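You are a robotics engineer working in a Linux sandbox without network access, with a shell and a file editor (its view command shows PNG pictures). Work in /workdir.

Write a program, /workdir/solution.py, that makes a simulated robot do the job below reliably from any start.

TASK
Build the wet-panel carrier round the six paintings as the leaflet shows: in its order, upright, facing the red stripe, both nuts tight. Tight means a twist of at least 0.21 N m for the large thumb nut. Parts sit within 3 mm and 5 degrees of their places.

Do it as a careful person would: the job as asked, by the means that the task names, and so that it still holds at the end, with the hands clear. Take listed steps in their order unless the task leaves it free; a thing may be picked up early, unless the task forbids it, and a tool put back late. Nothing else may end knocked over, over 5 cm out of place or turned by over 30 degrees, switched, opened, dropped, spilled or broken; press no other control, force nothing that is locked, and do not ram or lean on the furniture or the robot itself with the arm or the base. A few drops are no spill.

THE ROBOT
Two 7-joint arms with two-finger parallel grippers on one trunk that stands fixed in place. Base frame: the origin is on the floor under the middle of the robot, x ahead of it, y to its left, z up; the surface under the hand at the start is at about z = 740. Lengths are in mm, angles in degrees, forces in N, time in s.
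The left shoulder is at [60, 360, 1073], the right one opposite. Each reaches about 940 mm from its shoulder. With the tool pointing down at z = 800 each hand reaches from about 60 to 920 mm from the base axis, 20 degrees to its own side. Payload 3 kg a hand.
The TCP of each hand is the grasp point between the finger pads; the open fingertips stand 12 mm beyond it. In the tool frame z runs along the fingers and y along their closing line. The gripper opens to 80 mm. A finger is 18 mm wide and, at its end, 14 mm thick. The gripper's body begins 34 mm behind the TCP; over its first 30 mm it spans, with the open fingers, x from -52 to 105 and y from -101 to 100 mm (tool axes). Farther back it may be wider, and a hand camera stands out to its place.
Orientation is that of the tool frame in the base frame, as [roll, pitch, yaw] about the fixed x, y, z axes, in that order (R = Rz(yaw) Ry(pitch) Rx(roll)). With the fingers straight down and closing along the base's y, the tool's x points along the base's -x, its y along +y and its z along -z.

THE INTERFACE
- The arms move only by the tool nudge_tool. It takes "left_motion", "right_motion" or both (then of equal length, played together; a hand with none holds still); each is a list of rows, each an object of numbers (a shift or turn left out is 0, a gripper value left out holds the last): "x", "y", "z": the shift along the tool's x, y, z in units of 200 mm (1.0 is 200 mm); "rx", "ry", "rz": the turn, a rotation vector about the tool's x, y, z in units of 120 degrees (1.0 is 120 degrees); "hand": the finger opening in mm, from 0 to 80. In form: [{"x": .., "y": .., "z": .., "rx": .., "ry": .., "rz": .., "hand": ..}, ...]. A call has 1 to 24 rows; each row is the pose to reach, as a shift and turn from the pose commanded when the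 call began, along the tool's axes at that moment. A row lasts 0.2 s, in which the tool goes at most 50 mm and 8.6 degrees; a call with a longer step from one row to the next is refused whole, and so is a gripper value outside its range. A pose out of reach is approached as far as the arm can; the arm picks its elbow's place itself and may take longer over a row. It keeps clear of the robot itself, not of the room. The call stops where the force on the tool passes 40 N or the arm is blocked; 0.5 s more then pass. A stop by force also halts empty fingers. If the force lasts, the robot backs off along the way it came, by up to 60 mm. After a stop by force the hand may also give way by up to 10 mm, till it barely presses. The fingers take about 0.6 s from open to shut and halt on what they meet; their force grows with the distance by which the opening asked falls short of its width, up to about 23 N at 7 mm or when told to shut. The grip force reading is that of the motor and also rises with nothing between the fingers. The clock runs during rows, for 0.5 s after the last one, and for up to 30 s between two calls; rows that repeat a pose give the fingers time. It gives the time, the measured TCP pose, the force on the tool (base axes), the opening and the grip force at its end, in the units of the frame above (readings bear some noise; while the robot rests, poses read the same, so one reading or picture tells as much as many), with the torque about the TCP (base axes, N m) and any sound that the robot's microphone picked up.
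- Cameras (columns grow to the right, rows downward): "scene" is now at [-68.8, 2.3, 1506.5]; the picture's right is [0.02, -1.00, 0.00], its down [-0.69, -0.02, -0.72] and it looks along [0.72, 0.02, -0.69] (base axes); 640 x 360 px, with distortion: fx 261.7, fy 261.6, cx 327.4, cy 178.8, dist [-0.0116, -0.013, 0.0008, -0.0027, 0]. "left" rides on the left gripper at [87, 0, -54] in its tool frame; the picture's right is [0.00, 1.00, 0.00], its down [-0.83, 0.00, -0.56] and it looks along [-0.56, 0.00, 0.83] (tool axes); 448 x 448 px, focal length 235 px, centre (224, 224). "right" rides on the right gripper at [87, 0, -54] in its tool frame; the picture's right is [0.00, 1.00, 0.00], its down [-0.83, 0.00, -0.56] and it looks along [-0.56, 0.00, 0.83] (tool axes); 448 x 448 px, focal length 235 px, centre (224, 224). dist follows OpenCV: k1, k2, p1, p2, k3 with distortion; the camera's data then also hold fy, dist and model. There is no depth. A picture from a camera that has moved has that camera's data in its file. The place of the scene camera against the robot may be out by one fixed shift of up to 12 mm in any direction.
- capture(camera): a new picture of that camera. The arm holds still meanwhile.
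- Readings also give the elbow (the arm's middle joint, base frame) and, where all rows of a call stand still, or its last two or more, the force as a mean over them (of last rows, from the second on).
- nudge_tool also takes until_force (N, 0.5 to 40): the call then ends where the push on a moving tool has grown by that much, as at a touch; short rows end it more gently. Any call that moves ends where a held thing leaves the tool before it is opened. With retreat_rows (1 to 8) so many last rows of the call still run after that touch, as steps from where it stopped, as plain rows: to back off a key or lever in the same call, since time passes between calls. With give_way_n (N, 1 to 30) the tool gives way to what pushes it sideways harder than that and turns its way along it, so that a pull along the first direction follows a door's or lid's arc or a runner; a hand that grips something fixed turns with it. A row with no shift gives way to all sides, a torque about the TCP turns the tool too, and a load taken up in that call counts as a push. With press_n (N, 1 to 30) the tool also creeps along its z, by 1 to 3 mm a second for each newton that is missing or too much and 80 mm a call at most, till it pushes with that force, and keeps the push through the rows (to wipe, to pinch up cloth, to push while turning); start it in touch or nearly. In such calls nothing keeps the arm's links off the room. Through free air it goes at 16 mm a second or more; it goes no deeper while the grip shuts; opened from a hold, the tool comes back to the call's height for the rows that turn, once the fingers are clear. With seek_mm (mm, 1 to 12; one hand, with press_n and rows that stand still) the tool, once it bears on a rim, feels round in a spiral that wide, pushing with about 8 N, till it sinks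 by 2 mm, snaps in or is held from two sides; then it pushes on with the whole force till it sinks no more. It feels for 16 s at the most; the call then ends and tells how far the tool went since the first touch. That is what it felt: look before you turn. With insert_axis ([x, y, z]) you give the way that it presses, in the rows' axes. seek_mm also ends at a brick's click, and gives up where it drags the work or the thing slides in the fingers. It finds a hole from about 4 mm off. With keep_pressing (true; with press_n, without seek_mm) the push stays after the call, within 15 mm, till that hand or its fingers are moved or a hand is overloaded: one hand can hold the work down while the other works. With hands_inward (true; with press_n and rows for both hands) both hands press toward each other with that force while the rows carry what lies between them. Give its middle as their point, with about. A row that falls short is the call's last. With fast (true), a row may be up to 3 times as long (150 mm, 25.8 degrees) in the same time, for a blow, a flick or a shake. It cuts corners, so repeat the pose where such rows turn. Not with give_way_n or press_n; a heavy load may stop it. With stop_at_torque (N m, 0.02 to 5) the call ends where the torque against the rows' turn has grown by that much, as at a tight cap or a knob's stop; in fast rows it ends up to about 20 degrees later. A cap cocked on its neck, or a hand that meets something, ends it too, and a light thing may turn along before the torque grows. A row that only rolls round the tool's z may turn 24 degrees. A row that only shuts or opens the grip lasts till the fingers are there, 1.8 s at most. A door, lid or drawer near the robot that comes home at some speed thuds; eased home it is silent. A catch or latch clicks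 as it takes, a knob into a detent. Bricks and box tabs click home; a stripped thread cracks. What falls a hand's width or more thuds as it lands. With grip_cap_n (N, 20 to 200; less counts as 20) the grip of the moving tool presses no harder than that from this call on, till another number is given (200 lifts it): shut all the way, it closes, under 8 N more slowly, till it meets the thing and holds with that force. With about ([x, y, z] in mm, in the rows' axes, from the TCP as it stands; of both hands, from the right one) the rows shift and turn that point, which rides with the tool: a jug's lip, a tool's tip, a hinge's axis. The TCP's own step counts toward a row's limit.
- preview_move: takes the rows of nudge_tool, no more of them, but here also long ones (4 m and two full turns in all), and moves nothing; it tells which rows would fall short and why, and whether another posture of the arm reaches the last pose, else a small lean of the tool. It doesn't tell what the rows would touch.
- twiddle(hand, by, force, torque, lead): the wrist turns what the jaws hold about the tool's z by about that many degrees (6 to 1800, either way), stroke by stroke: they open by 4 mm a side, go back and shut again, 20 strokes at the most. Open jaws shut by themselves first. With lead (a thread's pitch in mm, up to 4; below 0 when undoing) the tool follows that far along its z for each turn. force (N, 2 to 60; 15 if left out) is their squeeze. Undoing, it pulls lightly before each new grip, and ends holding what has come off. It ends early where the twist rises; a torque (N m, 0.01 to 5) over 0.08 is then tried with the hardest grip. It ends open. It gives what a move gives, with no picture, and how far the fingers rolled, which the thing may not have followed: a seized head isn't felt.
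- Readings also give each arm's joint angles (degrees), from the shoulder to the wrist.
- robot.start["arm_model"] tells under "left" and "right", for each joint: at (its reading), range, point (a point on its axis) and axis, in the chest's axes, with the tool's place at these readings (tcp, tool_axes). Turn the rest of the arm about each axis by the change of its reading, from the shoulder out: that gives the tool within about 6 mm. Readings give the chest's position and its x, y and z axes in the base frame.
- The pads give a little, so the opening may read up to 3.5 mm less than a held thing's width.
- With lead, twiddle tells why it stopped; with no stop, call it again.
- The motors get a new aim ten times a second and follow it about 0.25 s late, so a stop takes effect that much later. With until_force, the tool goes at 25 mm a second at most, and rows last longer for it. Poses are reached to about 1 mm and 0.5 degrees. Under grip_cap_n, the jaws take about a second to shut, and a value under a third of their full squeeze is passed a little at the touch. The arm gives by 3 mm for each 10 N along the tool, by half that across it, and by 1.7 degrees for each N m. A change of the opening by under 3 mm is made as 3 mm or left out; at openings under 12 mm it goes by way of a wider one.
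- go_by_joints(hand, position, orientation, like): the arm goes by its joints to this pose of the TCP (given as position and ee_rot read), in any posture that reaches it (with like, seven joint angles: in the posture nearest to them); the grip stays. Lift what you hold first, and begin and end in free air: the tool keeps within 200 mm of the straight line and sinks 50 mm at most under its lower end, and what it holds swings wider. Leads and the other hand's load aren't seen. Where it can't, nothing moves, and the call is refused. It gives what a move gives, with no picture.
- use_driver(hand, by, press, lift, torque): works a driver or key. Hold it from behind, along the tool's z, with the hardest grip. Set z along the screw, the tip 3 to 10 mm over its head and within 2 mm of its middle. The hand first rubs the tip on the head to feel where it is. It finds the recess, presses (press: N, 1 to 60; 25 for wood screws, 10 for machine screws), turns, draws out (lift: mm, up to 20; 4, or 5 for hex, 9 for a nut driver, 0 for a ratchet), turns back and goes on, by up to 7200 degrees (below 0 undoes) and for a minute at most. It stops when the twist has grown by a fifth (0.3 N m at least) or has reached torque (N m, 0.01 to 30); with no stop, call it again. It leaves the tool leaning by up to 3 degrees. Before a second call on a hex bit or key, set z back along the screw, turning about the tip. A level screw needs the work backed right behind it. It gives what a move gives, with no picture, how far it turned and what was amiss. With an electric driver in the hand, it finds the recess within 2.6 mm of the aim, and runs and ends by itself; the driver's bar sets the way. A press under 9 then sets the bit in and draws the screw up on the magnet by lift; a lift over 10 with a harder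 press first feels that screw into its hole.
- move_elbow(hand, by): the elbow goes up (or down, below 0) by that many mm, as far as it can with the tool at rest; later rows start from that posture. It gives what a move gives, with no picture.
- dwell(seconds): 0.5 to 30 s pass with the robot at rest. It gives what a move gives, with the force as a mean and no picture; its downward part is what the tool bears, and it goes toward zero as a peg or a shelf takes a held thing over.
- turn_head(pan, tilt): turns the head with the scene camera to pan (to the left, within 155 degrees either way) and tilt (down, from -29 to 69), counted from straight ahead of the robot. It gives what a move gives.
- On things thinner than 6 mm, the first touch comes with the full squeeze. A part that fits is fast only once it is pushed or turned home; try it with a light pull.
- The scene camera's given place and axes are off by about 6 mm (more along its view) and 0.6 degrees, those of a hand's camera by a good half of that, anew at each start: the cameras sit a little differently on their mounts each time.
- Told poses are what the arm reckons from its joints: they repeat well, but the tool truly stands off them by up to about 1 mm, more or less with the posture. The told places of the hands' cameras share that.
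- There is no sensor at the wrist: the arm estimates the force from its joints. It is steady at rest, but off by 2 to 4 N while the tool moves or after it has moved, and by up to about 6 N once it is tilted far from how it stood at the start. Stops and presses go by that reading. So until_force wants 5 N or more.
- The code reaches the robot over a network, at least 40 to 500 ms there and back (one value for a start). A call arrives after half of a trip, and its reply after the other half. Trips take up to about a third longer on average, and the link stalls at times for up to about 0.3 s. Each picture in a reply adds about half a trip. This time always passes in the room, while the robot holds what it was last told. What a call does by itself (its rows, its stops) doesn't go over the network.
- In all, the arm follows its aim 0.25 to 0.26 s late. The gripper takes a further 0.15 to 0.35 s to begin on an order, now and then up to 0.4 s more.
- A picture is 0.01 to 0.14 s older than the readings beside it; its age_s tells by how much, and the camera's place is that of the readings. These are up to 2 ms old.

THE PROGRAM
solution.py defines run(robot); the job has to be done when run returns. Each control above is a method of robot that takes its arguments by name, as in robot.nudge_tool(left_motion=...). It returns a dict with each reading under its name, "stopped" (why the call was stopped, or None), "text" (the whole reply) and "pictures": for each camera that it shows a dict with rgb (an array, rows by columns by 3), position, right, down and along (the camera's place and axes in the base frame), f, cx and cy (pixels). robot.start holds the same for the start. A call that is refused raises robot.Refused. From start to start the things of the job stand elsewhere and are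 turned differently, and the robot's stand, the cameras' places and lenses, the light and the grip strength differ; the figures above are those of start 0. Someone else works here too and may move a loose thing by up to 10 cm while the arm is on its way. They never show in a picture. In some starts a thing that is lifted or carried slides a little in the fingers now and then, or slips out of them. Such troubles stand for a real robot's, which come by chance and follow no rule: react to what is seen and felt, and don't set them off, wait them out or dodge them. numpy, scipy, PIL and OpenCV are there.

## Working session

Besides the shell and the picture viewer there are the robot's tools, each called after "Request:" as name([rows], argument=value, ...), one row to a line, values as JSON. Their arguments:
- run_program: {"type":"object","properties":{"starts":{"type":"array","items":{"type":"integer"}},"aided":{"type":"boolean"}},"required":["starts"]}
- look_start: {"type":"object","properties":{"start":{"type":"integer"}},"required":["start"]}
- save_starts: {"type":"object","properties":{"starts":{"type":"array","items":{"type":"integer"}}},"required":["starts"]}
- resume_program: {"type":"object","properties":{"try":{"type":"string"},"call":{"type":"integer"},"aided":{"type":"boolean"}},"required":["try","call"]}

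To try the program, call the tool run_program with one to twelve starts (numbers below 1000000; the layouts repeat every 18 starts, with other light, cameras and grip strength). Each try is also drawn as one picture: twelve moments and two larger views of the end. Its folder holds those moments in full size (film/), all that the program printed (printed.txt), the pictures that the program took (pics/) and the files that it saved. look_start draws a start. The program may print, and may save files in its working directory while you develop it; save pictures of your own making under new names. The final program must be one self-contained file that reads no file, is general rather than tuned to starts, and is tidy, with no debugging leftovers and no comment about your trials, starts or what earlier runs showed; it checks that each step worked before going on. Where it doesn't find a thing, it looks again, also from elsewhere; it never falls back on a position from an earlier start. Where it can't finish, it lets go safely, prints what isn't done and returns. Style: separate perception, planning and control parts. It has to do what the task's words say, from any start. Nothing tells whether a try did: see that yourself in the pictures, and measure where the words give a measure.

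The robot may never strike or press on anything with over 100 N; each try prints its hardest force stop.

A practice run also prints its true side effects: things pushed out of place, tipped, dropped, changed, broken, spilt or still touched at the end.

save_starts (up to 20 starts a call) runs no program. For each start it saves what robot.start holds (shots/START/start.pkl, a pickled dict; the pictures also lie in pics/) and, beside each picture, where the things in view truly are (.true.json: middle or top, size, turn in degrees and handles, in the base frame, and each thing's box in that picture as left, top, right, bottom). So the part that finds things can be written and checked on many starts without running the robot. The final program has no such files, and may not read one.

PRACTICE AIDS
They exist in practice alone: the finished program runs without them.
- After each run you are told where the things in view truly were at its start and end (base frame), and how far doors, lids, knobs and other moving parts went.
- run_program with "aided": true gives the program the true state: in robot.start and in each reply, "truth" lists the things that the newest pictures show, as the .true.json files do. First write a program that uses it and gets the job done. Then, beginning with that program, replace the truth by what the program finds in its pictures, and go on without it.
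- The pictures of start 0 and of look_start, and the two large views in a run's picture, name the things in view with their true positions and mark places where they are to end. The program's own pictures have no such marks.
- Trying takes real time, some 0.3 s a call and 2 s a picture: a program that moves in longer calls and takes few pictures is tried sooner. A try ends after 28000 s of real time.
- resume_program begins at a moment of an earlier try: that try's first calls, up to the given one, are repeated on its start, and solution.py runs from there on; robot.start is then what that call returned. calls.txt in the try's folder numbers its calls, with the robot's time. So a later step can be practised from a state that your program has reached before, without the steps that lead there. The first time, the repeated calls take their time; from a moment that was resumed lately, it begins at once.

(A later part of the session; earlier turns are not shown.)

View /workdir/tmp/a.png

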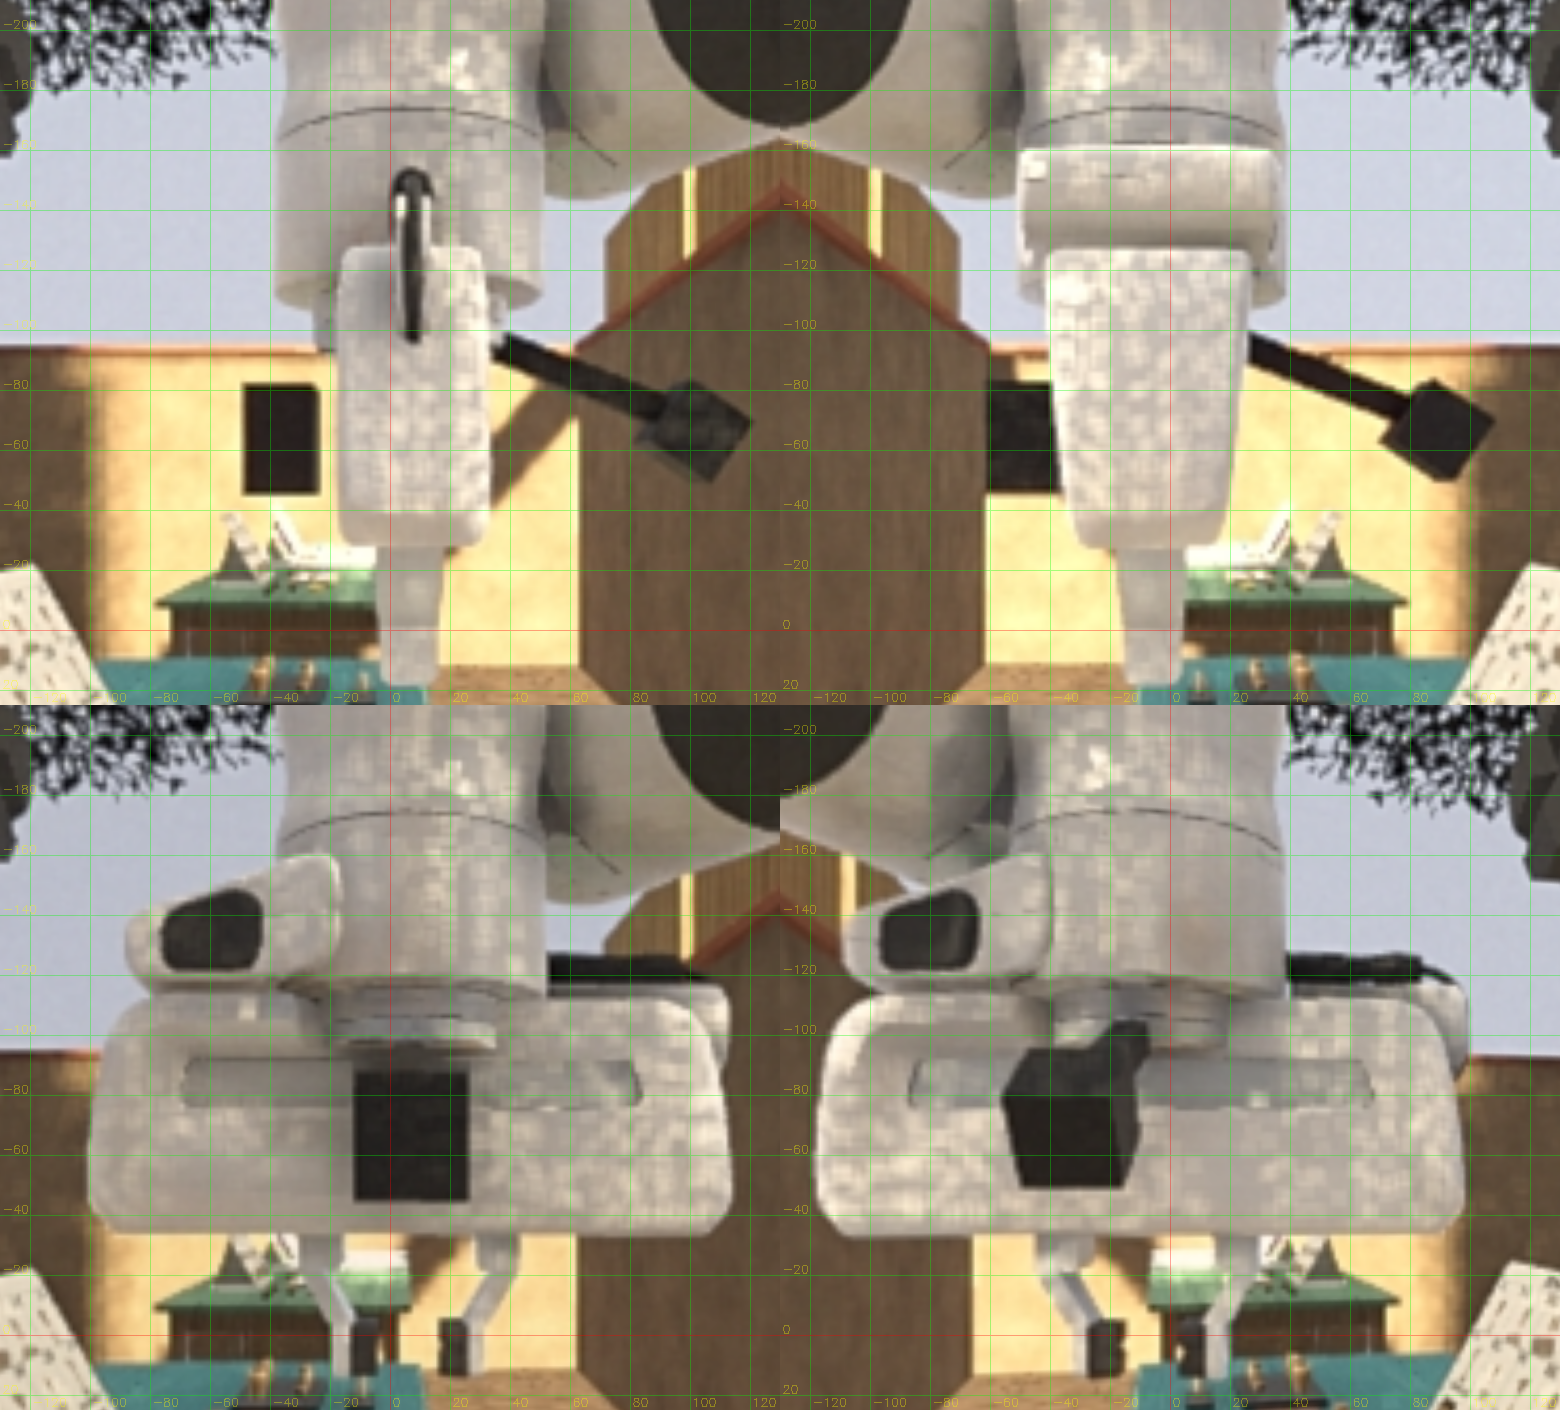

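```bash
cd /workdir; ls -la . src dev; wc -l src/* dev/*; cat src/a_model.py
```

```text
.:
total 40
drwxr-xr-x  9 agent agent 4096 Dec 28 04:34 .
drwxr-xr-x 22 root  root  4096 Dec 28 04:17 ..
drwxr-xr-x  2 agent agent 4096 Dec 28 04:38 dev
drwxr-xr-x  2 agent agent 4096 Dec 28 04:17 pics
drwxr-xr-x 10 agent agent 4096 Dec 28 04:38 runs
drwxr-xr-x 29 agent agent 4096 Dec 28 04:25 shots
-rw-r--r--  1 agent agent 3421 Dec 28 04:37 solution.py
drwxr-xr-x  2 agent agent 4096 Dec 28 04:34 src
drwxr-xr-x  3 agent agent 4096 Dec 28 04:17 start0
drwxr-xr-x  2 agent agent 4096 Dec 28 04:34 tmp

dev:
total 44
drwxr-xr-x 2 agent agent 4096 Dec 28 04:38 .
drwxr-xr-x 9 agent agent 4096 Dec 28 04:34 ..
-rw-r--r-- 1 agent agent  409 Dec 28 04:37 e1.py
-rw-r--r-- 1 agent agent 4427 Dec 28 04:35 h.py
-rw-r--r-- 1 agent agent 3012 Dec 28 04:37 lib0.py
-rw-r--r-- 1 agent agent  850 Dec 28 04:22 sheet.py
-rw-r--r-- 1 agent agent 1127 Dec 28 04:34 t1.py
-rw-r--r-- 1 agent agent 3111 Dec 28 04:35 t2.py
-rw-r--r-- 1 agent agent 1135 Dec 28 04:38 t3.py
-rw-r--r-- 1 agent agent  269 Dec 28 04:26 truth.py

src:
total 36
drwxr-xr-x 2 agent agent  4096 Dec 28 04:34 .
drwxr-xr-x 9 agent agent  4096 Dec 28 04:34 ..
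-rw-r--r-- 1 agent agent  9666 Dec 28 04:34 a_model.py
-rw-r--r-- 1 agent agent 13444 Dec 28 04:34 b_vision.py
  255 src/a_model.py
  264 src/b_vision.py
    9 dev/e1.py
   83 dev/h.py
   54 dev/lib0.py
   18 dev/sheet.py
   23 dev/t1.py
   48 dev/t2.py
   19 dev/t3.py
    8 dev/truth.py
  781 total
"""Builds the wet-panel carrier round its six paintings, as the leaflet shows.

Parts of the program:
  models      the shapes of the parts and of the hand
  perception  finds the parts in pictures and fits their poses to the edges seen
  planning    reach, clearance and the choice of grips and of the place to work at
  control     arm and gripper moves
  the job     the leaflet's steps, each one checked before the next begins

Lengths are in mm and angles in degrees, unless a name or a comment says otherwise.
"""
import itertools

import cv2
import numpy as np
from scipy.ndimage import gaussian_filter1d, map_coordinates
from scipy.optimize import linear_sum_assignment
from scipy.spatial import cKDTree
from scipy.spatial.transform import Rotation

# =====================================================================================
# Models
# =====================================================================================

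X, Y, Z = np.eye(3)
HANDS = ("left", "right")
TABLE = 740.0


def unit(v):
    return v / np.linalg.norm(v, axis=-1, keepdims=True)


def wrap(angle, period=360.0):
    return (angle + period / 2) % period - period / 2


def frame(x=0.0, y=0.0, z=0.0, yaw=0.0, pitch=0.0, roll=0.0):
    pose = np.eye(4)
    pose[:3, :3] = Rotation.from_euler("xyz", [roll, pitch, yaw], degrees=True).as_matrix()
    pose[:3, 3] = x, y, z
    return pose


def from_twist(twist):
    """Pose from a shift and a rotation vector (degrees)."""
    pose = np.eye(4)
    pose[:3, :3] = Rotation.from_rotvec(twist[3:], degrees=True).as_matrix()
    pose[:3, 3] = twist[:3]
    return pose


def to_twist(pose):
    return np.r_[pose[:3, 3], Rotation.from_matrix(pose[:3, :3]).as_rotvec(degrees=True)]


def inverse(pose):
    back = np.eye(4)
    back[:3, :3] = pose[:3, :3].T
    back[:3, 3] = -pose[:3, :3].T @ pose[:3, 3]
    return back


def apply(pose, points):
    return np.asarray(points, float) @ pose[:3, :3].T + pose[:3, 3]


def yaw_of(pose):
    return np.degrees(np.arctan2(pose[1, 0], pose[0, 0]))


def tilt_of(pose):
    """Angle between a part's own upward axis and the vertical."""
    return np.degrees(np.arccos(np.clip(pose[2, 2], -1, 1)))


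def raised(pose, height):
    return frame(z=height) @ pose


class Shape:
    """A part as solid boxes, which hide things, and short pieces of edge, which show in pictures.

    A piece has a middle, a direction, a length, the way to its darker side if that is
    known, and a radius if it is the axis of a round bar, of which the outline shows.
    """

    PIECE = 11.0

    def __init__(self):
        self.boxes = np.zeros((0, 2, 3))
        self.pieces = np.zeros((0, 11))

    def solid(self, low, high):
        self.boxes = np.concatenate([self.boxes, [np.sort([low, high], axis=0)]])
        return self

    def edge(self, start, end, dark=(0, 0, 0), radius=0.0):
        start, end = np.array(start, float), np.array(end, float)
        length = np.linalg.norm(end - start)
        count = int(np.ceil(length / self.PIECE))
        rows = [np.r_[start + (end - start) * (i + 0.5) / count, (end - start) / length, length / count, dark, radius]
                for i in range(count)]
        self.pieces = np.vstack([self.pieces, rows])
        return self

    def outline(self, corners, dark_inside=False):
        corners = np.array(corners, float)
        for start, end in zip(corners, np.roll(corners, -1, axis=0)):
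            self.edge(start, end, unit(corners.mean(0) - (start + end) / 2) * dark_inside)
        return self

    def rectangle(self, x0, x1, y0, y1, z, dark_inside=False):
        return self.outline([(x0, y0, z), (x1, y0, z), (x1, y1, z), (x0, y1, z)], dark_inside)

    def circle(self, x, y, z, radius, count, dark_inside=False):
        angles = np.arange(count) * 2 * np.pi / count
        reach = radius * (1 + 1 / np.cos(np.pi / count)) / 2
        return self.outline([(x + reach * np.cos(a), y + reach * np.sin(a), z) for a in angles], dark_inside)

    def block(self, x0, x1, y0, y1, z0, z1):
        self.solid((x0, y0, z0), (x1, y1, z1))
        self.rectangle(x0, x1, y0, y1, z0).rectangle(x0, x1, y0, y1, z1)
        for x, y in itertools.product((x0, x1), (y0, y1)):
            self.edge((x, y, z0), (x, y, z1))
        return self

    def round_bar(self, start, end, radius):
        return self.edge(start, end, radius=radius).edge(start, end, radius=-radius)

    @property
    def bounds(self):
        return self.boxes[:, 0].min(0), self.boxes[:, 1].max(0)


# Each part has its origin in the middle of the face that it stands on. The floor's stripe and the
# painted side of a panel look along -y, the grooves of a wall along +x.
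FLOOR_TOP = 16.0
ROD_X, ROD_TOP = 102.0, 153.0
MORTISE_X = 77.0
WALL_X = 77.0
WALL_HEIGHT, TENON = 108.0, 9.0
GROOVE_Y = 63.0 - 18.0 * np.arange(8)
GROOVE_WIDTH, GROOVE_DEPTH = 5.6, 6.0
PAINTING_HEIGHT, GUARD_HEIGHT = 100.0, 36.0
BAR_HEIGHT, PLATE_HEIGHT, HANDLE_HEIGHT, NUT_HEIGHT = 12.0, 5.0, 55.0, 14.0
GRIP_RADIUS = 7.0
STAND_HEIGHT = 16.0
SLOT_Y, SLOT_FLOOR = (-80.0, -40.0, 20.0, 80.0), 5.0


def floor_shape():
    shape = Shape().block(-116, 116, -83, 83, 0, FLOOR_TOP)
    for side in (-1, 1):
        shape.rectangle(side * MORTISE_X - 4.3, side * MORTISE_X + 4.3, -50.5, 50.5, FLOOR_TOP, dark_inside=True)
        shape.solid((side * ROD_X - 2.1, -2.1, FLOOR_TOP), (side * ROD_X + 2.1, 2.1, ROD_TOP))
        shape.round_bar((side * ROD_X, 0, FLOOR_TOP), (side * ROD_X, 0, ROD_TOP - 2), 3.0)
    return shape.edge((-60, -74, FLOOR_TOP), (60, -74, FLOOR_TOP), dark=-Y)


def wall_shape():
    root = 8 - GROOVE_DEPTH
    shape = Shape().solid((-8, -76, 0), (root, 76, WALL_HEIGHT)).block(-4, 4, -50, 50, -TENON, 0)
    limits = np.r_[-76, np.sort(np.r_[GROOVE_Y - GROOVE_WIDTH / 2, GROOVE_Y + GROOVE_WIDTH / 2]), 76]
    for z in (0, WALL_HEIGHT):
        shape.edge((-8, -76, z), (-8, 76, z)).edge((-8, -76, z), (8, -76, z)).edge((-8, 76, z), (8, 76, z))
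    for y in (-76, 76):
        shape.edge((-8, y, 0), (-8, y, WALL_HEIGHT))
    for y0, y1 in limits.reshape(-1, 2):
        shape.solid((root, y0, 0), (8, y1, WALL_HEIGHT))
        shape.edge((8, y0, 0), (8, y1, 0)).edge((8, y0, WALL_HEIGHT), (8, y1, WALL_HEIGHT))
        for y, outward in ((y0, -Y), (y1, Y)):
            shape.edge((8, y, 0), (8, y, WALL_HEIGHT))
            if abs(y) < 76:
                shape.edge((root, y, WALL_HEIGHT), (8, y, WALL_HEIGHT), dark=outward)
    for y in GROOVE_Y:
        shape.edge((root, y - GROOVE_WIDTH / 2, WALL_HEIGHT), (root, y + GROOVE_WIDTH / 2, WALL_HEIGHT), dark=X)
    return shape


def bar_shape():
    shape = Shape().block(-116, 116, -24, 24, 0, BAR_HEIGHT)
    for side in (-1, 1):
        shape.circle(side * ROD_X, 0, BAR_HEIGHT, 3.5, 8, dark_inside=True)
    return shape


def handle_shape():
    shape = Shape().block(-116, 116, -13, 13, 0, PLATE_HEIGHT)
    axis = HANDLE_HEIGHT - GRIP_RADIUS
    shape.round_bar((-34, 0, axis), (34, 0, axis), GRIP_RADIUS).solid((-50, -4.9, axis - 4.9), (50, 4.9, axis + 4.9))
    for side in (-1, 1):
        shape.circle(side * ROD_X, 0, PLATE_HEIGHT, 3.5, 8)
        shape.solid((side * 44, -6, PLATE_HEIGHT), (side * 57, 6, axis))
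    return shape


def nut_shape():
    shape = Shape().solid((-12.8, -5.3, 0), (12.8, 5.3, NUT_HEIGHT)).solid((-5.3, -12.8, 0), (5.3, 12.8, NUT_HEIGHT))
    shape.solid((-9.8, -9.8, 0), (9.8, 9.8, NUT_HEIGHT))
    shape.circle(0, 0, NUT_HEIGHT, 3.0, 8, dark_inside=True).circle(0, 0, NUT_HEIGHT, 13.8, 16).circle(0, 0, 0, 13.8, 16)
    return shape.round_bar((0, 0, 2), (0, 0, NUT_HEIGHT - 2), 14.0)


SHAPES = {
    "floor": floor_shape(),
    "wall": wall_shape(),
    "guard": Shape().block(-75, 75, -2, 2, 0, GUARD_HEIGHT),
    "painting": Shape().block(-75, 75, -2, 2, 0, PAINTING_HEIGHT),
    "bar": bar_shape(),
    "handle": handle_shape(),
    "nut": nut_shape(),
    "stand": Shape().block(-22, 22, -65, 65, 0, STAND_HEIGHT),
    "rack": Shape().block(-60, 60, -95, 95, 0, 20),
}

# The hand camera in the tool frame: picture's right, picture's down, line of sight, place.
CAMERA_MOUNT = np.array([[0, -0.8274, -0.5616, 86.6], [1, 0, 0, 0], [0, -0.5616, 0.8274, -53.6], [0, 0, 0, 1]])


def finger_boxes(gap):
    """The two fingers in the tool frame: pads, sloping shanks and roots."""
    boxes = []
    for side in (-1, 1):
        for half, inner, outer, top, bottom in ((9.5, 0, 15, -10, 12), (11, 5, 27, -22, -8), (14, 8, 39, -46, -20)):
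            boxes.append(np.sort([(-half, side * (gap / 2 + inner), top), (half, side * (gap / 2 + outer), bottom)], 0))
    return np.array(boxes)


PALM_BOXES = np.array([[(-33, -102, -115), (33, 102, -40)]], float)


class Part:
    """A thing on the table: its pose counts from its parent, which is another part, a hand's name or None."""

    def __init__(self, kind, pose, parent=None, name=None):
        self.kind, self.shape, self.pose, self.parent = kind, SHAPES[kind], pose, parent
        self.name = name or kind

    def world(self, tools=None):
        """Pose in the base frame; tools gives the poses of the hands by name."""
        if self.parent is None:
            return self.pose
        if isinstance(self.parent, Part):
            return self.parent.world(tools) @ self.pose
        return tools[self.parent] @ self.pose

    def attach(self, parent, tools=None):
        """Let the part ride with another parent from now on, where it is."""
        pose = self.world(tools)
        self.parent, self.pose = parent, np.eye(4)
        self.pose = inverse(self.world(tools)) @ pose

    def rides_on(self, other):
        return self is other or (isinstance(self.parent, Part) and self.parent.rides_on(other))
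```

```bash
cd /workdir; cat src/b_vision.py; cat dev/h.py dev/lib0.py dev/truth.py
```

```text
# =====================================================================================
# Perception: fitting poses to edges
# =====================================================================================

class Camera:
    """What has been learnt about how a camera sits on its mount, as a pose in its told frame."""

    def __init__(self, name):
        self.name, self.pose = name, np.eye(4)


class View:
    """One picture, with the state of both hands at its time."""

    def __init__(self, camera, picture, tools, gaps):
        self.camera, self.tools, self.gaps = camera, dict(tools), dict(gaps)
        self.focal = np.array([picture["f"], picture.get("fy", picture["f"])], float)
        self.centre = np.array([picture["cx"], picture["cy"]], float) - 0.5
        rgb = np.asarray(picture["rgb"])
        if "dist" in picture:
            matrix = np.array([[self.focal[0], 0, self.centre[0]], [0, self.focal[1], self.centre[1]], [0, 0, 1]])
            rgb = cv2.undistort(rgb, matrix, np.asarray(picture["dist"], float))
        self.rgb = rgb.astype(np.float32)
        self.size = np.array(rgb.shape[1::-1])
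        self.told = camera_pose(picture)
        self.pose = np.eye(4)
        self.free = np.ones(rgb.shape[:2], bool)
        if camera.name in HANDS:
            self.tools[camera.name] = self.told @ inverse(CAMERA_MOUNT)
            self._mask_fingers()

    @property
    def eye(self):
        """The camera's pose: as told, with the mount's correction and this picture's own."""
        return self.told @ self.camera.pose @ self.pose

    def project(self, points, eye=None):
        local = apply(inverse(self.eye if eye is None else eye), points)
        depth = np.maximum(local[..., 2], 1.0)
        return local[..., :2] / depth[..., None] * self.focal + self.centre, depth

    def shows(self, pixels, margin=3):
        inside = ((pixels >= margin) & (pixels < self.size - 1 - margin)).all(-1)
        index = np.where(inside[..., None], np.round(pixels), 0).astype(int)
        return inside & self.free[index[..., 1], index[..., 0]]

    def sample(self, pixels, image=None):
        flat = np.asarray(pixels, np.float32).reshape(len(pixels), -1, 2)
        values = cv2.remap(self.rgb if image is None else image, flat[..., 0], flat[..., 1], cv2.INTER_LINEAR,
                           borderMode=cv2.BORDER_REPLICATE)
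        return values.reshape(pixels.shape[:-1] + values.shape[2:])

    def _mask_fingers(self):
        mask = np.zeros(self.free.shape, np.uint8)
        for box in finger_boxes(self.gaps[self.camera.name]):
            pixels, _ = self.project(box_corners(box), CAMERA_MOUNT @ self.camera.pose)
            cv2.fillConvexPoly(mask, cv2.convexHull(np.round(pixels).astype(np.int32)), 1)
        mask[-40:] = 1
        self.free = cv2.dilate(mask, np.ones((7, 7), np.uint8)) == 0


def camera_pose(picture):
    pose = np.eye(4)
    pose[:3, :3] = Rotation.from_matrix(np.column_stack([picture[k] for k in ("right", "down", "along")])).as_matrix()
    pose[:3, 3] = picture["position"]
    return pose


def box_corners(box):
    return np.array(list(itertools.product(*box.T)))


def hidden(points, view, parts):
    """Which of the points lie behind a part or behind the other hand."""
    solids = [(part.world(view.tools), part.shape.boxes) for part in parts]
    solids += [(view.tools[hand], np.concatenate([finger_boxes(view.gaps[hand]), PALM_BOXES]))
               for hand in HANDS if hand != view.camera.name]
    blocked = np.zeros(len(points), bool)
    for pose, boxes in solids:
        back = inverse(pose)
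        start = apply(back, points)
        ray = apply(back, view.eye[:3, 3]) - start
        ray[np.abs(ray) < 1e-6] = 1e-6
        hull = np.array([[boxes[:, 0].min(0), boxes[:, 1].max(0)]])
        near = np.flatnonzero(crosses(start, ray, hull) & ~blocked)
        blocked[near] = crosses(start[near], ray[near], boxes + [[0.15], [-0.15]])
    return blocked


def crosses(start, ray, boxes):
    ends = (boxes[None] - start[:, None, None]) / ray[:, None, None]
    enter, leave = ends.min(2).max(2), ends.max(2).min(2)
    return ((enter < leave) & (leave > 0) & (enter < 1)).any(1)


class Edges:
    """The pieces of edge that a view should show, and the contrast found across each of them."""

    STEP = 0.5

    def __init__(self, view, parts, scene, reach):
        self.view, self.parts = view, parts
        eye = view.eye[:3, 3]
        columns = []
        for index, part in enumerate(parts):
            pose, pieces = part.world(view.tools), part.shape.pieces
            middle, along = apply(pose, pieces[:, :3]), pieces[:, 3:6] @ pose[:3, :3].T
            middle += pieces[:, 10:] * unit(np.cross(along, eye - middle) + 1e-9)
            columns.append(np.c_[middle, along * pieces[:, 6:7], pieces[:, 7:10] @ pose[:3, :3].T,
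                                 apply(inverse(pose), middle), np.full(len(pieces), index)])
        table = np.vstack(columns)
        pixel, depth = view.project(table[:, :3])
        span = view.project(table[:, :3] + table[:, 3:6] / 2)[0] - view.project(table[:, :3] - table[:, 3:6] / 2)[0]
        length = np.linalg.norm(span, axis=1)
        keep = np.flatnonzero((depth > 25) & (length > 1.5) & view.shows(pixel - span * 0.4) & view.shows(pixel + span * 0.4))
        for shift in (-0.3, 0.3):
            keep = keep[~hidden(table[keep, :3] + shift * table[keep, 3:6], view, scene)]
        table, self.pixel, span, length = table[keep], pixel[keep], span[keep], length[keep]
        self.local, self.owner = table[:, 9:12], table[:, 12].astype(int)
        self.normal = span[:, ::-1] * [1, -1] / length[:, None]
        self.offsets = np.arange(-reach, reach + 0.1, self.STEP)
        self.weight = np.minimum(length / 8, 1.0)
        self.contrast = np.zeros((len(keep), len(self.offsets)))
        if len(keep):
            self.weight *= np.where(self._crowded(), 0.15, 1.0)
            darker = ((view.project(table[:, :3] + table[:, 6:9])[0] - self.pixel) * self.normal).sum(1)
            self.contrast = self._contrast(span, np.sign(np.round(darker, 2)))

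    def _crowded(self):
        """Pieces that run so close beside another that the two blur into one."""
        first, second = cKDTree(self.pixel).query_pairs(9.0, output_type="ndarray").T
        across = np.abs(((self.pixel[first] - self.pixel[second]) * self.normal[first]).sum(1))
        close = (np.abs((self.normal[first] * self.normal[second]).sum(1)) > 0.95) & (across < 2.6) & (across > 0.15)
        crowded = np.zeros(len(self.pixel), bool)
        crowded[first[close]] = crowded[second[close]] = True
        return crowded

    def _contrast(self, span, darker):
        offsets = np.arange(self.offsets[0] - 2.5, self.offsets[-1] + 2.6, self.STEP)
        grid = (self.pixel[:, None, None] + offsets[None, :, None, None] * self.normal[:, None, None]
                + np.linspace(-0.38, 0.38, 7)[None, None, :, None] * span[:, None, None])
        profile = self.view.sample(grid).mean(2)
        slope = gaussian_filter1d(profile, 0.6 / self.STEP, axis=1, order=1)[:, 5:-5] / self.STEP
        light, warm, green = np.moveaxis(slope @ OPPONENT, -1, 0)
        contrast = np.sqrt(light ** 2 + warm ** 2 + green ** 2)
        contrast *= np.where(light * darker[:, None] > 0, 0.2, 1.0)
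        return contrast * np.sqrt(150 / (profile.mean((1, 2))[:, None] + 25))

    def misfit(self):
        """Where the pieces are now expected, as offsets from where they were looked for, and in the room."""
        points = np.zeros_like(self.local)
        for index, part in enumerate(self.parts):
            mine = self.owner == index
            points[mine] = apply(part.world(self.view.tools), self.local[mine])
        return ((self.view.project(points)[0] - self.pixel) * self.normal).sum(1), points

    def jacobian(self, points, item):
        """Change of those offsets with a twist of a part, a camera's mount or a view."""
        view, eye = self.view, self.view.eye
        local = apply(inverse(eye), points)
        scaled = self.normal * view.focal / local[:, 2:]
        gradient = np.c_[scaled, -(scaled * local[:, :2]).sum(1) / local[:, 2]] @ eye[:3, :3].T
        if isinstance(item, Part):
            pose = item.world(view.tools)
            gradient *= np.array([part.rides_on(item) for part in self.parts])[self.owner][:, None]
        else:
            pose = eye
            gradient *= -float(item is view or item is view.camera)
        return np.c_[gradient @ pose[:3, :3], np.radians(np.cross(points - pose[:3, 3], gradient)) @ pose[:3, :3]]

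    def nearest(self, expected, tolerance):
        """Offset and sureness of the edge in the picture that best answers each piece."""
        contrast = self.contrast
        peak = (contrast[:, 1:-1] >= contrast[:, :-2]) & (contrast[:, 1:-1] > contrast[:, 2:])
        closeness = np.exp(-0.5 * ((self.offsets[1:-1] - expected[:, None]) / tolerance) ** 2)
        best = np.argmax(peak * np.sqrt(contrast[:, 1:-1]) * sureness(contrast[:, 1:-1]) * closeness, axis=1) + 1
        rows = np.arange(len(best))
        before, at, after = (contrast[rows, best + k] for k in (-1, 0, 1))
        fine = np.clip(0.5 * (after - before) / np.maximum(2 * at - before - after, 1e-6), -0.5, 0.5)
        return self.offsets[best] + fine * self.STEP, sureness(at) * peak[rows, best - 1]


OPPONENT = np.array([[0.33, 0.8, 0.6], [0.34, 0.0, -1.2], [0.33, -0.8, 0.6]], np.float32)


def sureness(contrast):
    return contrast ** 2 / (contrast ** 2 + 25.0)


def moving_parts(scene, items):
    return [part for part in scene if any(part.rides_on(item) for item in items)]


def search(views, scene, part, spans, steps):
    """Moves the part to the best pose on a grid of twists in its own frame."""
    axes = [np.arange(-round(span / step), round(span / step) + 1) * step if span else [0.0]
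            for span, step in zip(spans, steps)]
    twists = np.array(list(itertools.product(*axes)), np.float32)
    total = np.zeros(len(twists))
    for view in views:
        probe = Edges(view, moving_parts(scene, [part]), scene, 1)
        if not len(probe.pixel):
            continue
        rates = np.abs(probe.jacobian(probe.misfit()[1], part))
        edges = Edges(view, probe.parts, scene, int(np.clip(np.percentile(rates @ spans, 90) + 2, 4, 45)))
        rates = edges.jacobian(edges.misfit()[1], part).astype(np.float32) / edges.STEP
        blur = max(np.median(np.abs(rates) @ (np.array(steps) * (np.array(spans) > 0))) * 0.25, 0.7)
        answer = gaussian_filter1d(sureness(edges.contrast / 1.5), blur, axis=1)
        answer = (answer - answer.mean(1, keepdims=True)) * edges.weight[:, None]
        answer[:, [0, -1]] = 0
        last = answer.shape[1] - 1
        for piece, rate in zip(answer, rates):
            total += piece[np.clip(twists @ rate + (last / 2 + 0.5), 0, last).astype(int)]
    part.pose = part.pose @ from_twist(twists[np.argmax(total - 1e-6 * np.abs(twists).sum(1))].astype(float))


def refine(views, scene, freedoms, steady=(), tolerances=(2.0, 1.0, 0.7)):
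    """Fits poses to the edges. freedoms gives, for each part, camera or view, how far its six values may be off.

    Parts in steady are taken as known and help to place the cameras.
    Returns the standard error left in each of those values.
    """
    items = list(freedoms)
    parts = moving_parts(scene, [item for item in items if isinstance(item, Part)] + list(steady))
    starts = [item.pose for item in items]
    spread = np.concatenate([freedoms[item] for item in items]).astype(float)
    loose = spread > 0
    prior = 1 / spread[loose] ** 2
    for tolerance in tolerances:
        all_edges = [Edges(view, parts, scene, int(2.5 * tolerance + 2)) for view in views]
        for _ in range(3):
            matrix = np.diag(prior)
            vector = -prior * np.concatenate([to_twist(inverse(s) @ i.pose) for s, i in zip(starts, items)])[loose]
            for edges in all_edges:
                if not len(edges.pixel):
                    continue
                expected, points = edges.misfit()
                found, sure = edges.nearest(expected, tolerance * 1.5)
                error = found - expected
                weight = edges.weight * sure / (1 + (error / (0.7 * tolerance)) ** 2) ** 2 / 0.5 ** 2
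                rates = np.hstack([edges.jacobian(points, item) for item in items])[:, loose]
                matrix += rates.T @ (rates * weight[:, None])
                vector += rates.T @ (weight * error)
            step = np.zeros(len(spread))
            step[loose] = np.linalg.solve(matrix, vector)
            for item, twist in zip(items, step.reshape(-1, 6)):
                item.pose = item.pose @ from_twist(twist)
    errors = np.zeros(len(spread))
    errors[loose] = np.sqrt(np.diag(np.linalg.inv(matrix)))
    return dict(zip(items, errors.reshape(-1, 6)))


def support(views, scene, part):
    """The share of a part's edges that the views bear out, and how many pieces of edge they should show."""
    agreed = expected = 0.0
    for view in views:
        edges = Edges(view, [part], scene, 3)
        if len(edges.pixel):
            found, sure = edges.nearest(np.zeros(len(edges.pixel)), 1.0)
            agreed += (edges.weight * np.minimum(1.4 * sure, 1) * np.exp(-0.5 * (found / 0.8) ** 2)).sum()
            expected += edges.weight.sum()
    return agreed / max(expected, 1.0), expected
"""offline helpers"""
import pickle, glob, os, sys
import numpy as np
_src = ''.join(open(f).read() for f in sorted(glob.glob('/workdir/src/[a-z]_*.py')))
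exec(compile(_src, 'all', 'exec'), globals())
from PIL import Image, ImageDraw
np.set_printoptions(precision=2, suppress=True, linewidth=200)

def tool_from(rd, h):
    T = frame(*rd[h + '_position'], *rd[h + '_ee_rot'][::-1]); return T

def load_shots(run, cams=None):
    cams = cams or {n: Camera(n) for n in ('left', 'right', 'scene')}
    S = pickle.load(open(f'{run}/shots.pkl', 'rb')); V = []
    for tag, cam, rep in S:
        rd = rep.get('readings')
        tools = {h: tool_from(rd, h) if rd else frame(0, 0, 3000) for h in HANDS}
        gaps = {h: rd[h + '_finger_gap'] if rd else 80 for h in HANDS}
        v = View(cams[cam], rep['pictures'][cam], tools, gaps); v.tag = tag; v.truth = rep.get('truth'); V.append(v)
    return V, cams

def scene_from_truth(T):
    kinds = {'carrier floor': 'floor', 'grooved end wall': 'wall', 'plywood guard': 'guard', 'landscape painting': 'painting', 'clamping bar': 'bar', 'carrying handle': 'handle', 'large thumb nut': 'nut'}
    out = []; seen = set()
    for t in T:
        key = (t['name'], tuple(t['centre']))
        if t['name'] not in kinds or key in seen: continue
        seen.add(key); k = kinds[t['name']]
        z = t['foot_top_z'][0] + (TENON if k == 'wall' else 0)
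        p = Part(k, frame(t['centre'][0], t['centre'][1], z, t['yaw'])); out.append(p)
        if k == 'wall': out.append(Part('stand', frame(t['centre'][0], t['centre'][1], TABLE, t['yaw'])))
        if k == 'guard': out.append(Part('rack', p.pose @ frame(0, -SLOT_Y[0], -SLOT_FLOOR)))
    return out

def overlay(view, scene, parts=None, scale=2, crop=None, found=True):
    im = np.clip(view.rgb, 0, 255).astype(np.uint8).copy()
    edge = cv2.Canny((view.free * 255).astype(np.uint8), 50, 100) > 0
    im[edge] = (255, 0, 255)
    im = cv2.resize(im, None, fx=scale, fy=scale, interpolation=cv2.INTER_CUBIC)
    parts = scene if parts is None else parts
    if parts:
        e = Edges(view, parts, scene, 3)
        if len(e.pixel):
            f, s = e.nearest(np.zeros(len(e.pixel)), 1.0)
            for p, n, ff, ss, w in zip(e.pixel, e.normal, f, s, e.weight):
                t = np.array([n[1], -n[0]]) * 2.0
                ok = ss > 0.4 and abs(ff) < 0.9
                col = (0, 255, 0) if ok else (255, 0, 0) if ss > 0.4 else (0, 0, 255)
                if w <= 0.151: col = (0, 255, 255)
                a, b = ((p - t + .5) * scale - .5) * 16, ((p + t + .5) * scale - .5) * 16
                cv2.line(im, tuple(a.astype(int).tolist()), tuple(b.astype(int).tolist()), col, 1, cv2.LINE_AA, 4)
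    if view.camera.name != 'scene': im = im[::-1, ::-1]
    if crop: im = im[crop[1] * scale:crop[3] * scale, crop[0] * scale:crop[2] * scale]
    return np.ascontiguousarray(im)

def mosaic(ims, out, cols=2, labels=None):
    h = max(i.shape[0] for i in ims); w = max(i.shape[1] for i in ims)
    M = np.zeros((h * ((len(ims) + cols - 1) // cols), w * cols, 3), np.uint8)
    for j, i in enumerate(ims):
        i = np.ascontiguousarray(i)
        if labels: cv2.putText(i, str(labels[j]), (4, 14), cv2.FONT_HERSHEY_SIMPLEX, 0.5, (255, 255, 0), 1, cv2.LINE_AA)
        M[h * (j // cols):h * (j // cols) + i.shape[0], w * (j % cols):w * (j % cols) + i.shape[1]] = i
    Image.fromarray(M).save(out)

def desc(T):
    e = Rotation.from_matrix(T[:3, :3]).as_euler('xyz', degrees=True)
    return '(%.1f %.1f %.1f | yaw %.2f p %.2f r %.2f)' % (*T[:3, 3], e[2], e[1], e[0])

def edge_report(views, scene, part, select, axis, tol=2.5, label=''):
    """least-squares offset (mm) along a local axis of the pieces chosen by select(local points, normals)"""
    A = []; B = []
    for v in views:
        e = Edges(v, [part], scene, 8)
        if not len(e.pixel): continue
        f, s = e.nearest(np.zeros(len(e.pixel)), tol)
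        J = e.jacobian(e.misfit()[1], part)[:, :3]
        ax = axis(e.local) if callable(axis) else np.array(axis, float)
        j = (J * ax).sum(1)
        m = select(e.local) & (s > 0.5) & (e.weight > 0.16) & (abs(j) > 0.5 * np.linalg.norm(J, axis=1))
        A += list(j[m]); B += list(f[m])
    A = np.array(A); B = np.array(B)
    if len(A): print('%-22s n=%3d median %.2f  iqr %.2f' % (label, len(A), np.median(B / A), np.subtract(*np.percentile(B / A, [75, 25]))))
    else: print(label, 'none')
import numpy as np, pickle, json, time
from scipy.spatial.transform import Rotation as Rot, Slerp

def down(yaw, pitch=0.0, roll=0.0):
    """tool pointing down; yaw 0: camera on the robot's side looking ahead. pitch>0 points fingers ahead"""
    return (Rot.from_euler('z', yaw, degrees=True) * Rot.from_euler('y', -pitch, degrees=True) * Rot.from_euler('x', roll, degrees=True)).as_matrix() @ np.diag([-1., 1, -1])

class Bot:
    def __init__(s, robot):
        s.r = robot; s.last = robot.start; s.n = 0; s.shots = []
    def log(s, *a):
        open('log.txt', 'a').write(' '.join(map(str, a)) + '\n')
    def pose(s, h):
        return np.array(s.last[h + '_position'], float), Rot.from_euler('xyz', s.last[h + '_ee_rot'], degrees=True).as_matrix()
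    def rows(s, h, p1, R1, step=45., turn=8., hand=None):
        p0, R0 = s.pose(h)
        d = R0.T @ (np.array(p1, float) - p0); rv = np.degrees(Rot.from_matrix(R0.T @ R1).as_rotvec())
        n = int(max(1, np.ceil(np.linalg.norm(d) / step), np.ceil(np.linalg.norm(rv) / turn)))
        out = []
        for i in range(1, n + 1):
            a = d * i / n / 200; b = rv * i / n / 120
            row = dict(x=a[0], y=a[1], z=a[2], rx=b[0], ry=b[1], rz=b[2])
            if hand is not None: row['hand'] = hand
            out.append({k: float(v) for k, v in row.items()})
        return out
    def move(s, h, p1, R1=None, step=45., turn=8., hand=None, hold=0, **kw):
        if R1 is None: R1 = s.pose(h)[1]
        while True:
            rows = s.rows(h, p1, R1, step, turn, hand)
            rows += [rows[-1]] * hold
            more = len(rows) > 24
            s.last = s.r.nudge_tool(**{h + '_motion': rows[:24]}, **kw)
            if s.last['stopped'] or not more: break
        p, R = s.pose(h)
        s.log('move', h, np.round(p1, 1), '->', p, 'rot err %.2f' % np.degrees(Rot.from_matrix(R.T @ R1).magnitude()), 'F', s.last[h + '_contact_force'], 'gap', s.last[h+'_finger_gap'], 'q', s.last[h + '_joint angles'], s.last['stopped'], list(s.last.get('pictures', {})), 't', s.last['t'])
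        return s.last
    def grip(s, h, w, **kw):
        s.last = s.r.nudge_tool(**{h + '_motion': [{'hand': w}]}, **kw)
        s.log('grip', h, w, s.last[h + '_finger_gap'], s.last[h + '_gripper_force'], s.last['stopped'])
    def shot(s, cam, tag=''):
        s.last = s.r.dwell(seconds=0.5)
        rep = s.r.capture(camera=cam)
        rep['readings'] = {k: v for k, v in s.last.items() if k not in ('pictures', 'truth', 'text')}
        s.shots.append((tag, cam, rep))
        return rep
    def save(s):
        pickle.dump(s.shots, open('shots.pkl', 'wb'))
    def look(s, h, target, dist, yaw, elev, tag=''):
        """camera looks at target from distance, heading yaw, elev degrees below level"""
        R = down(yaw, 56 - elev)
        along = R @ np.array([-0.56, 0, 0.83]); along /= np.linalg.norm(along)
        c = np.array(target, float) - dist * along
        s.move(h, c - R @ np.array([87, 0, -54.]), R)
        return s.shot(h, tag)
import json,pickle
def things(i):
    seen={}
    for c in ['scene','left','right']:
        d=json.load(open(f'/workdir/shots/{i}/pics/000_{c}.true.json'))
        for t in d['things']:
            seen[(t['name'],tuple(t['centre']))]=t
    return list(seen.values())
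```

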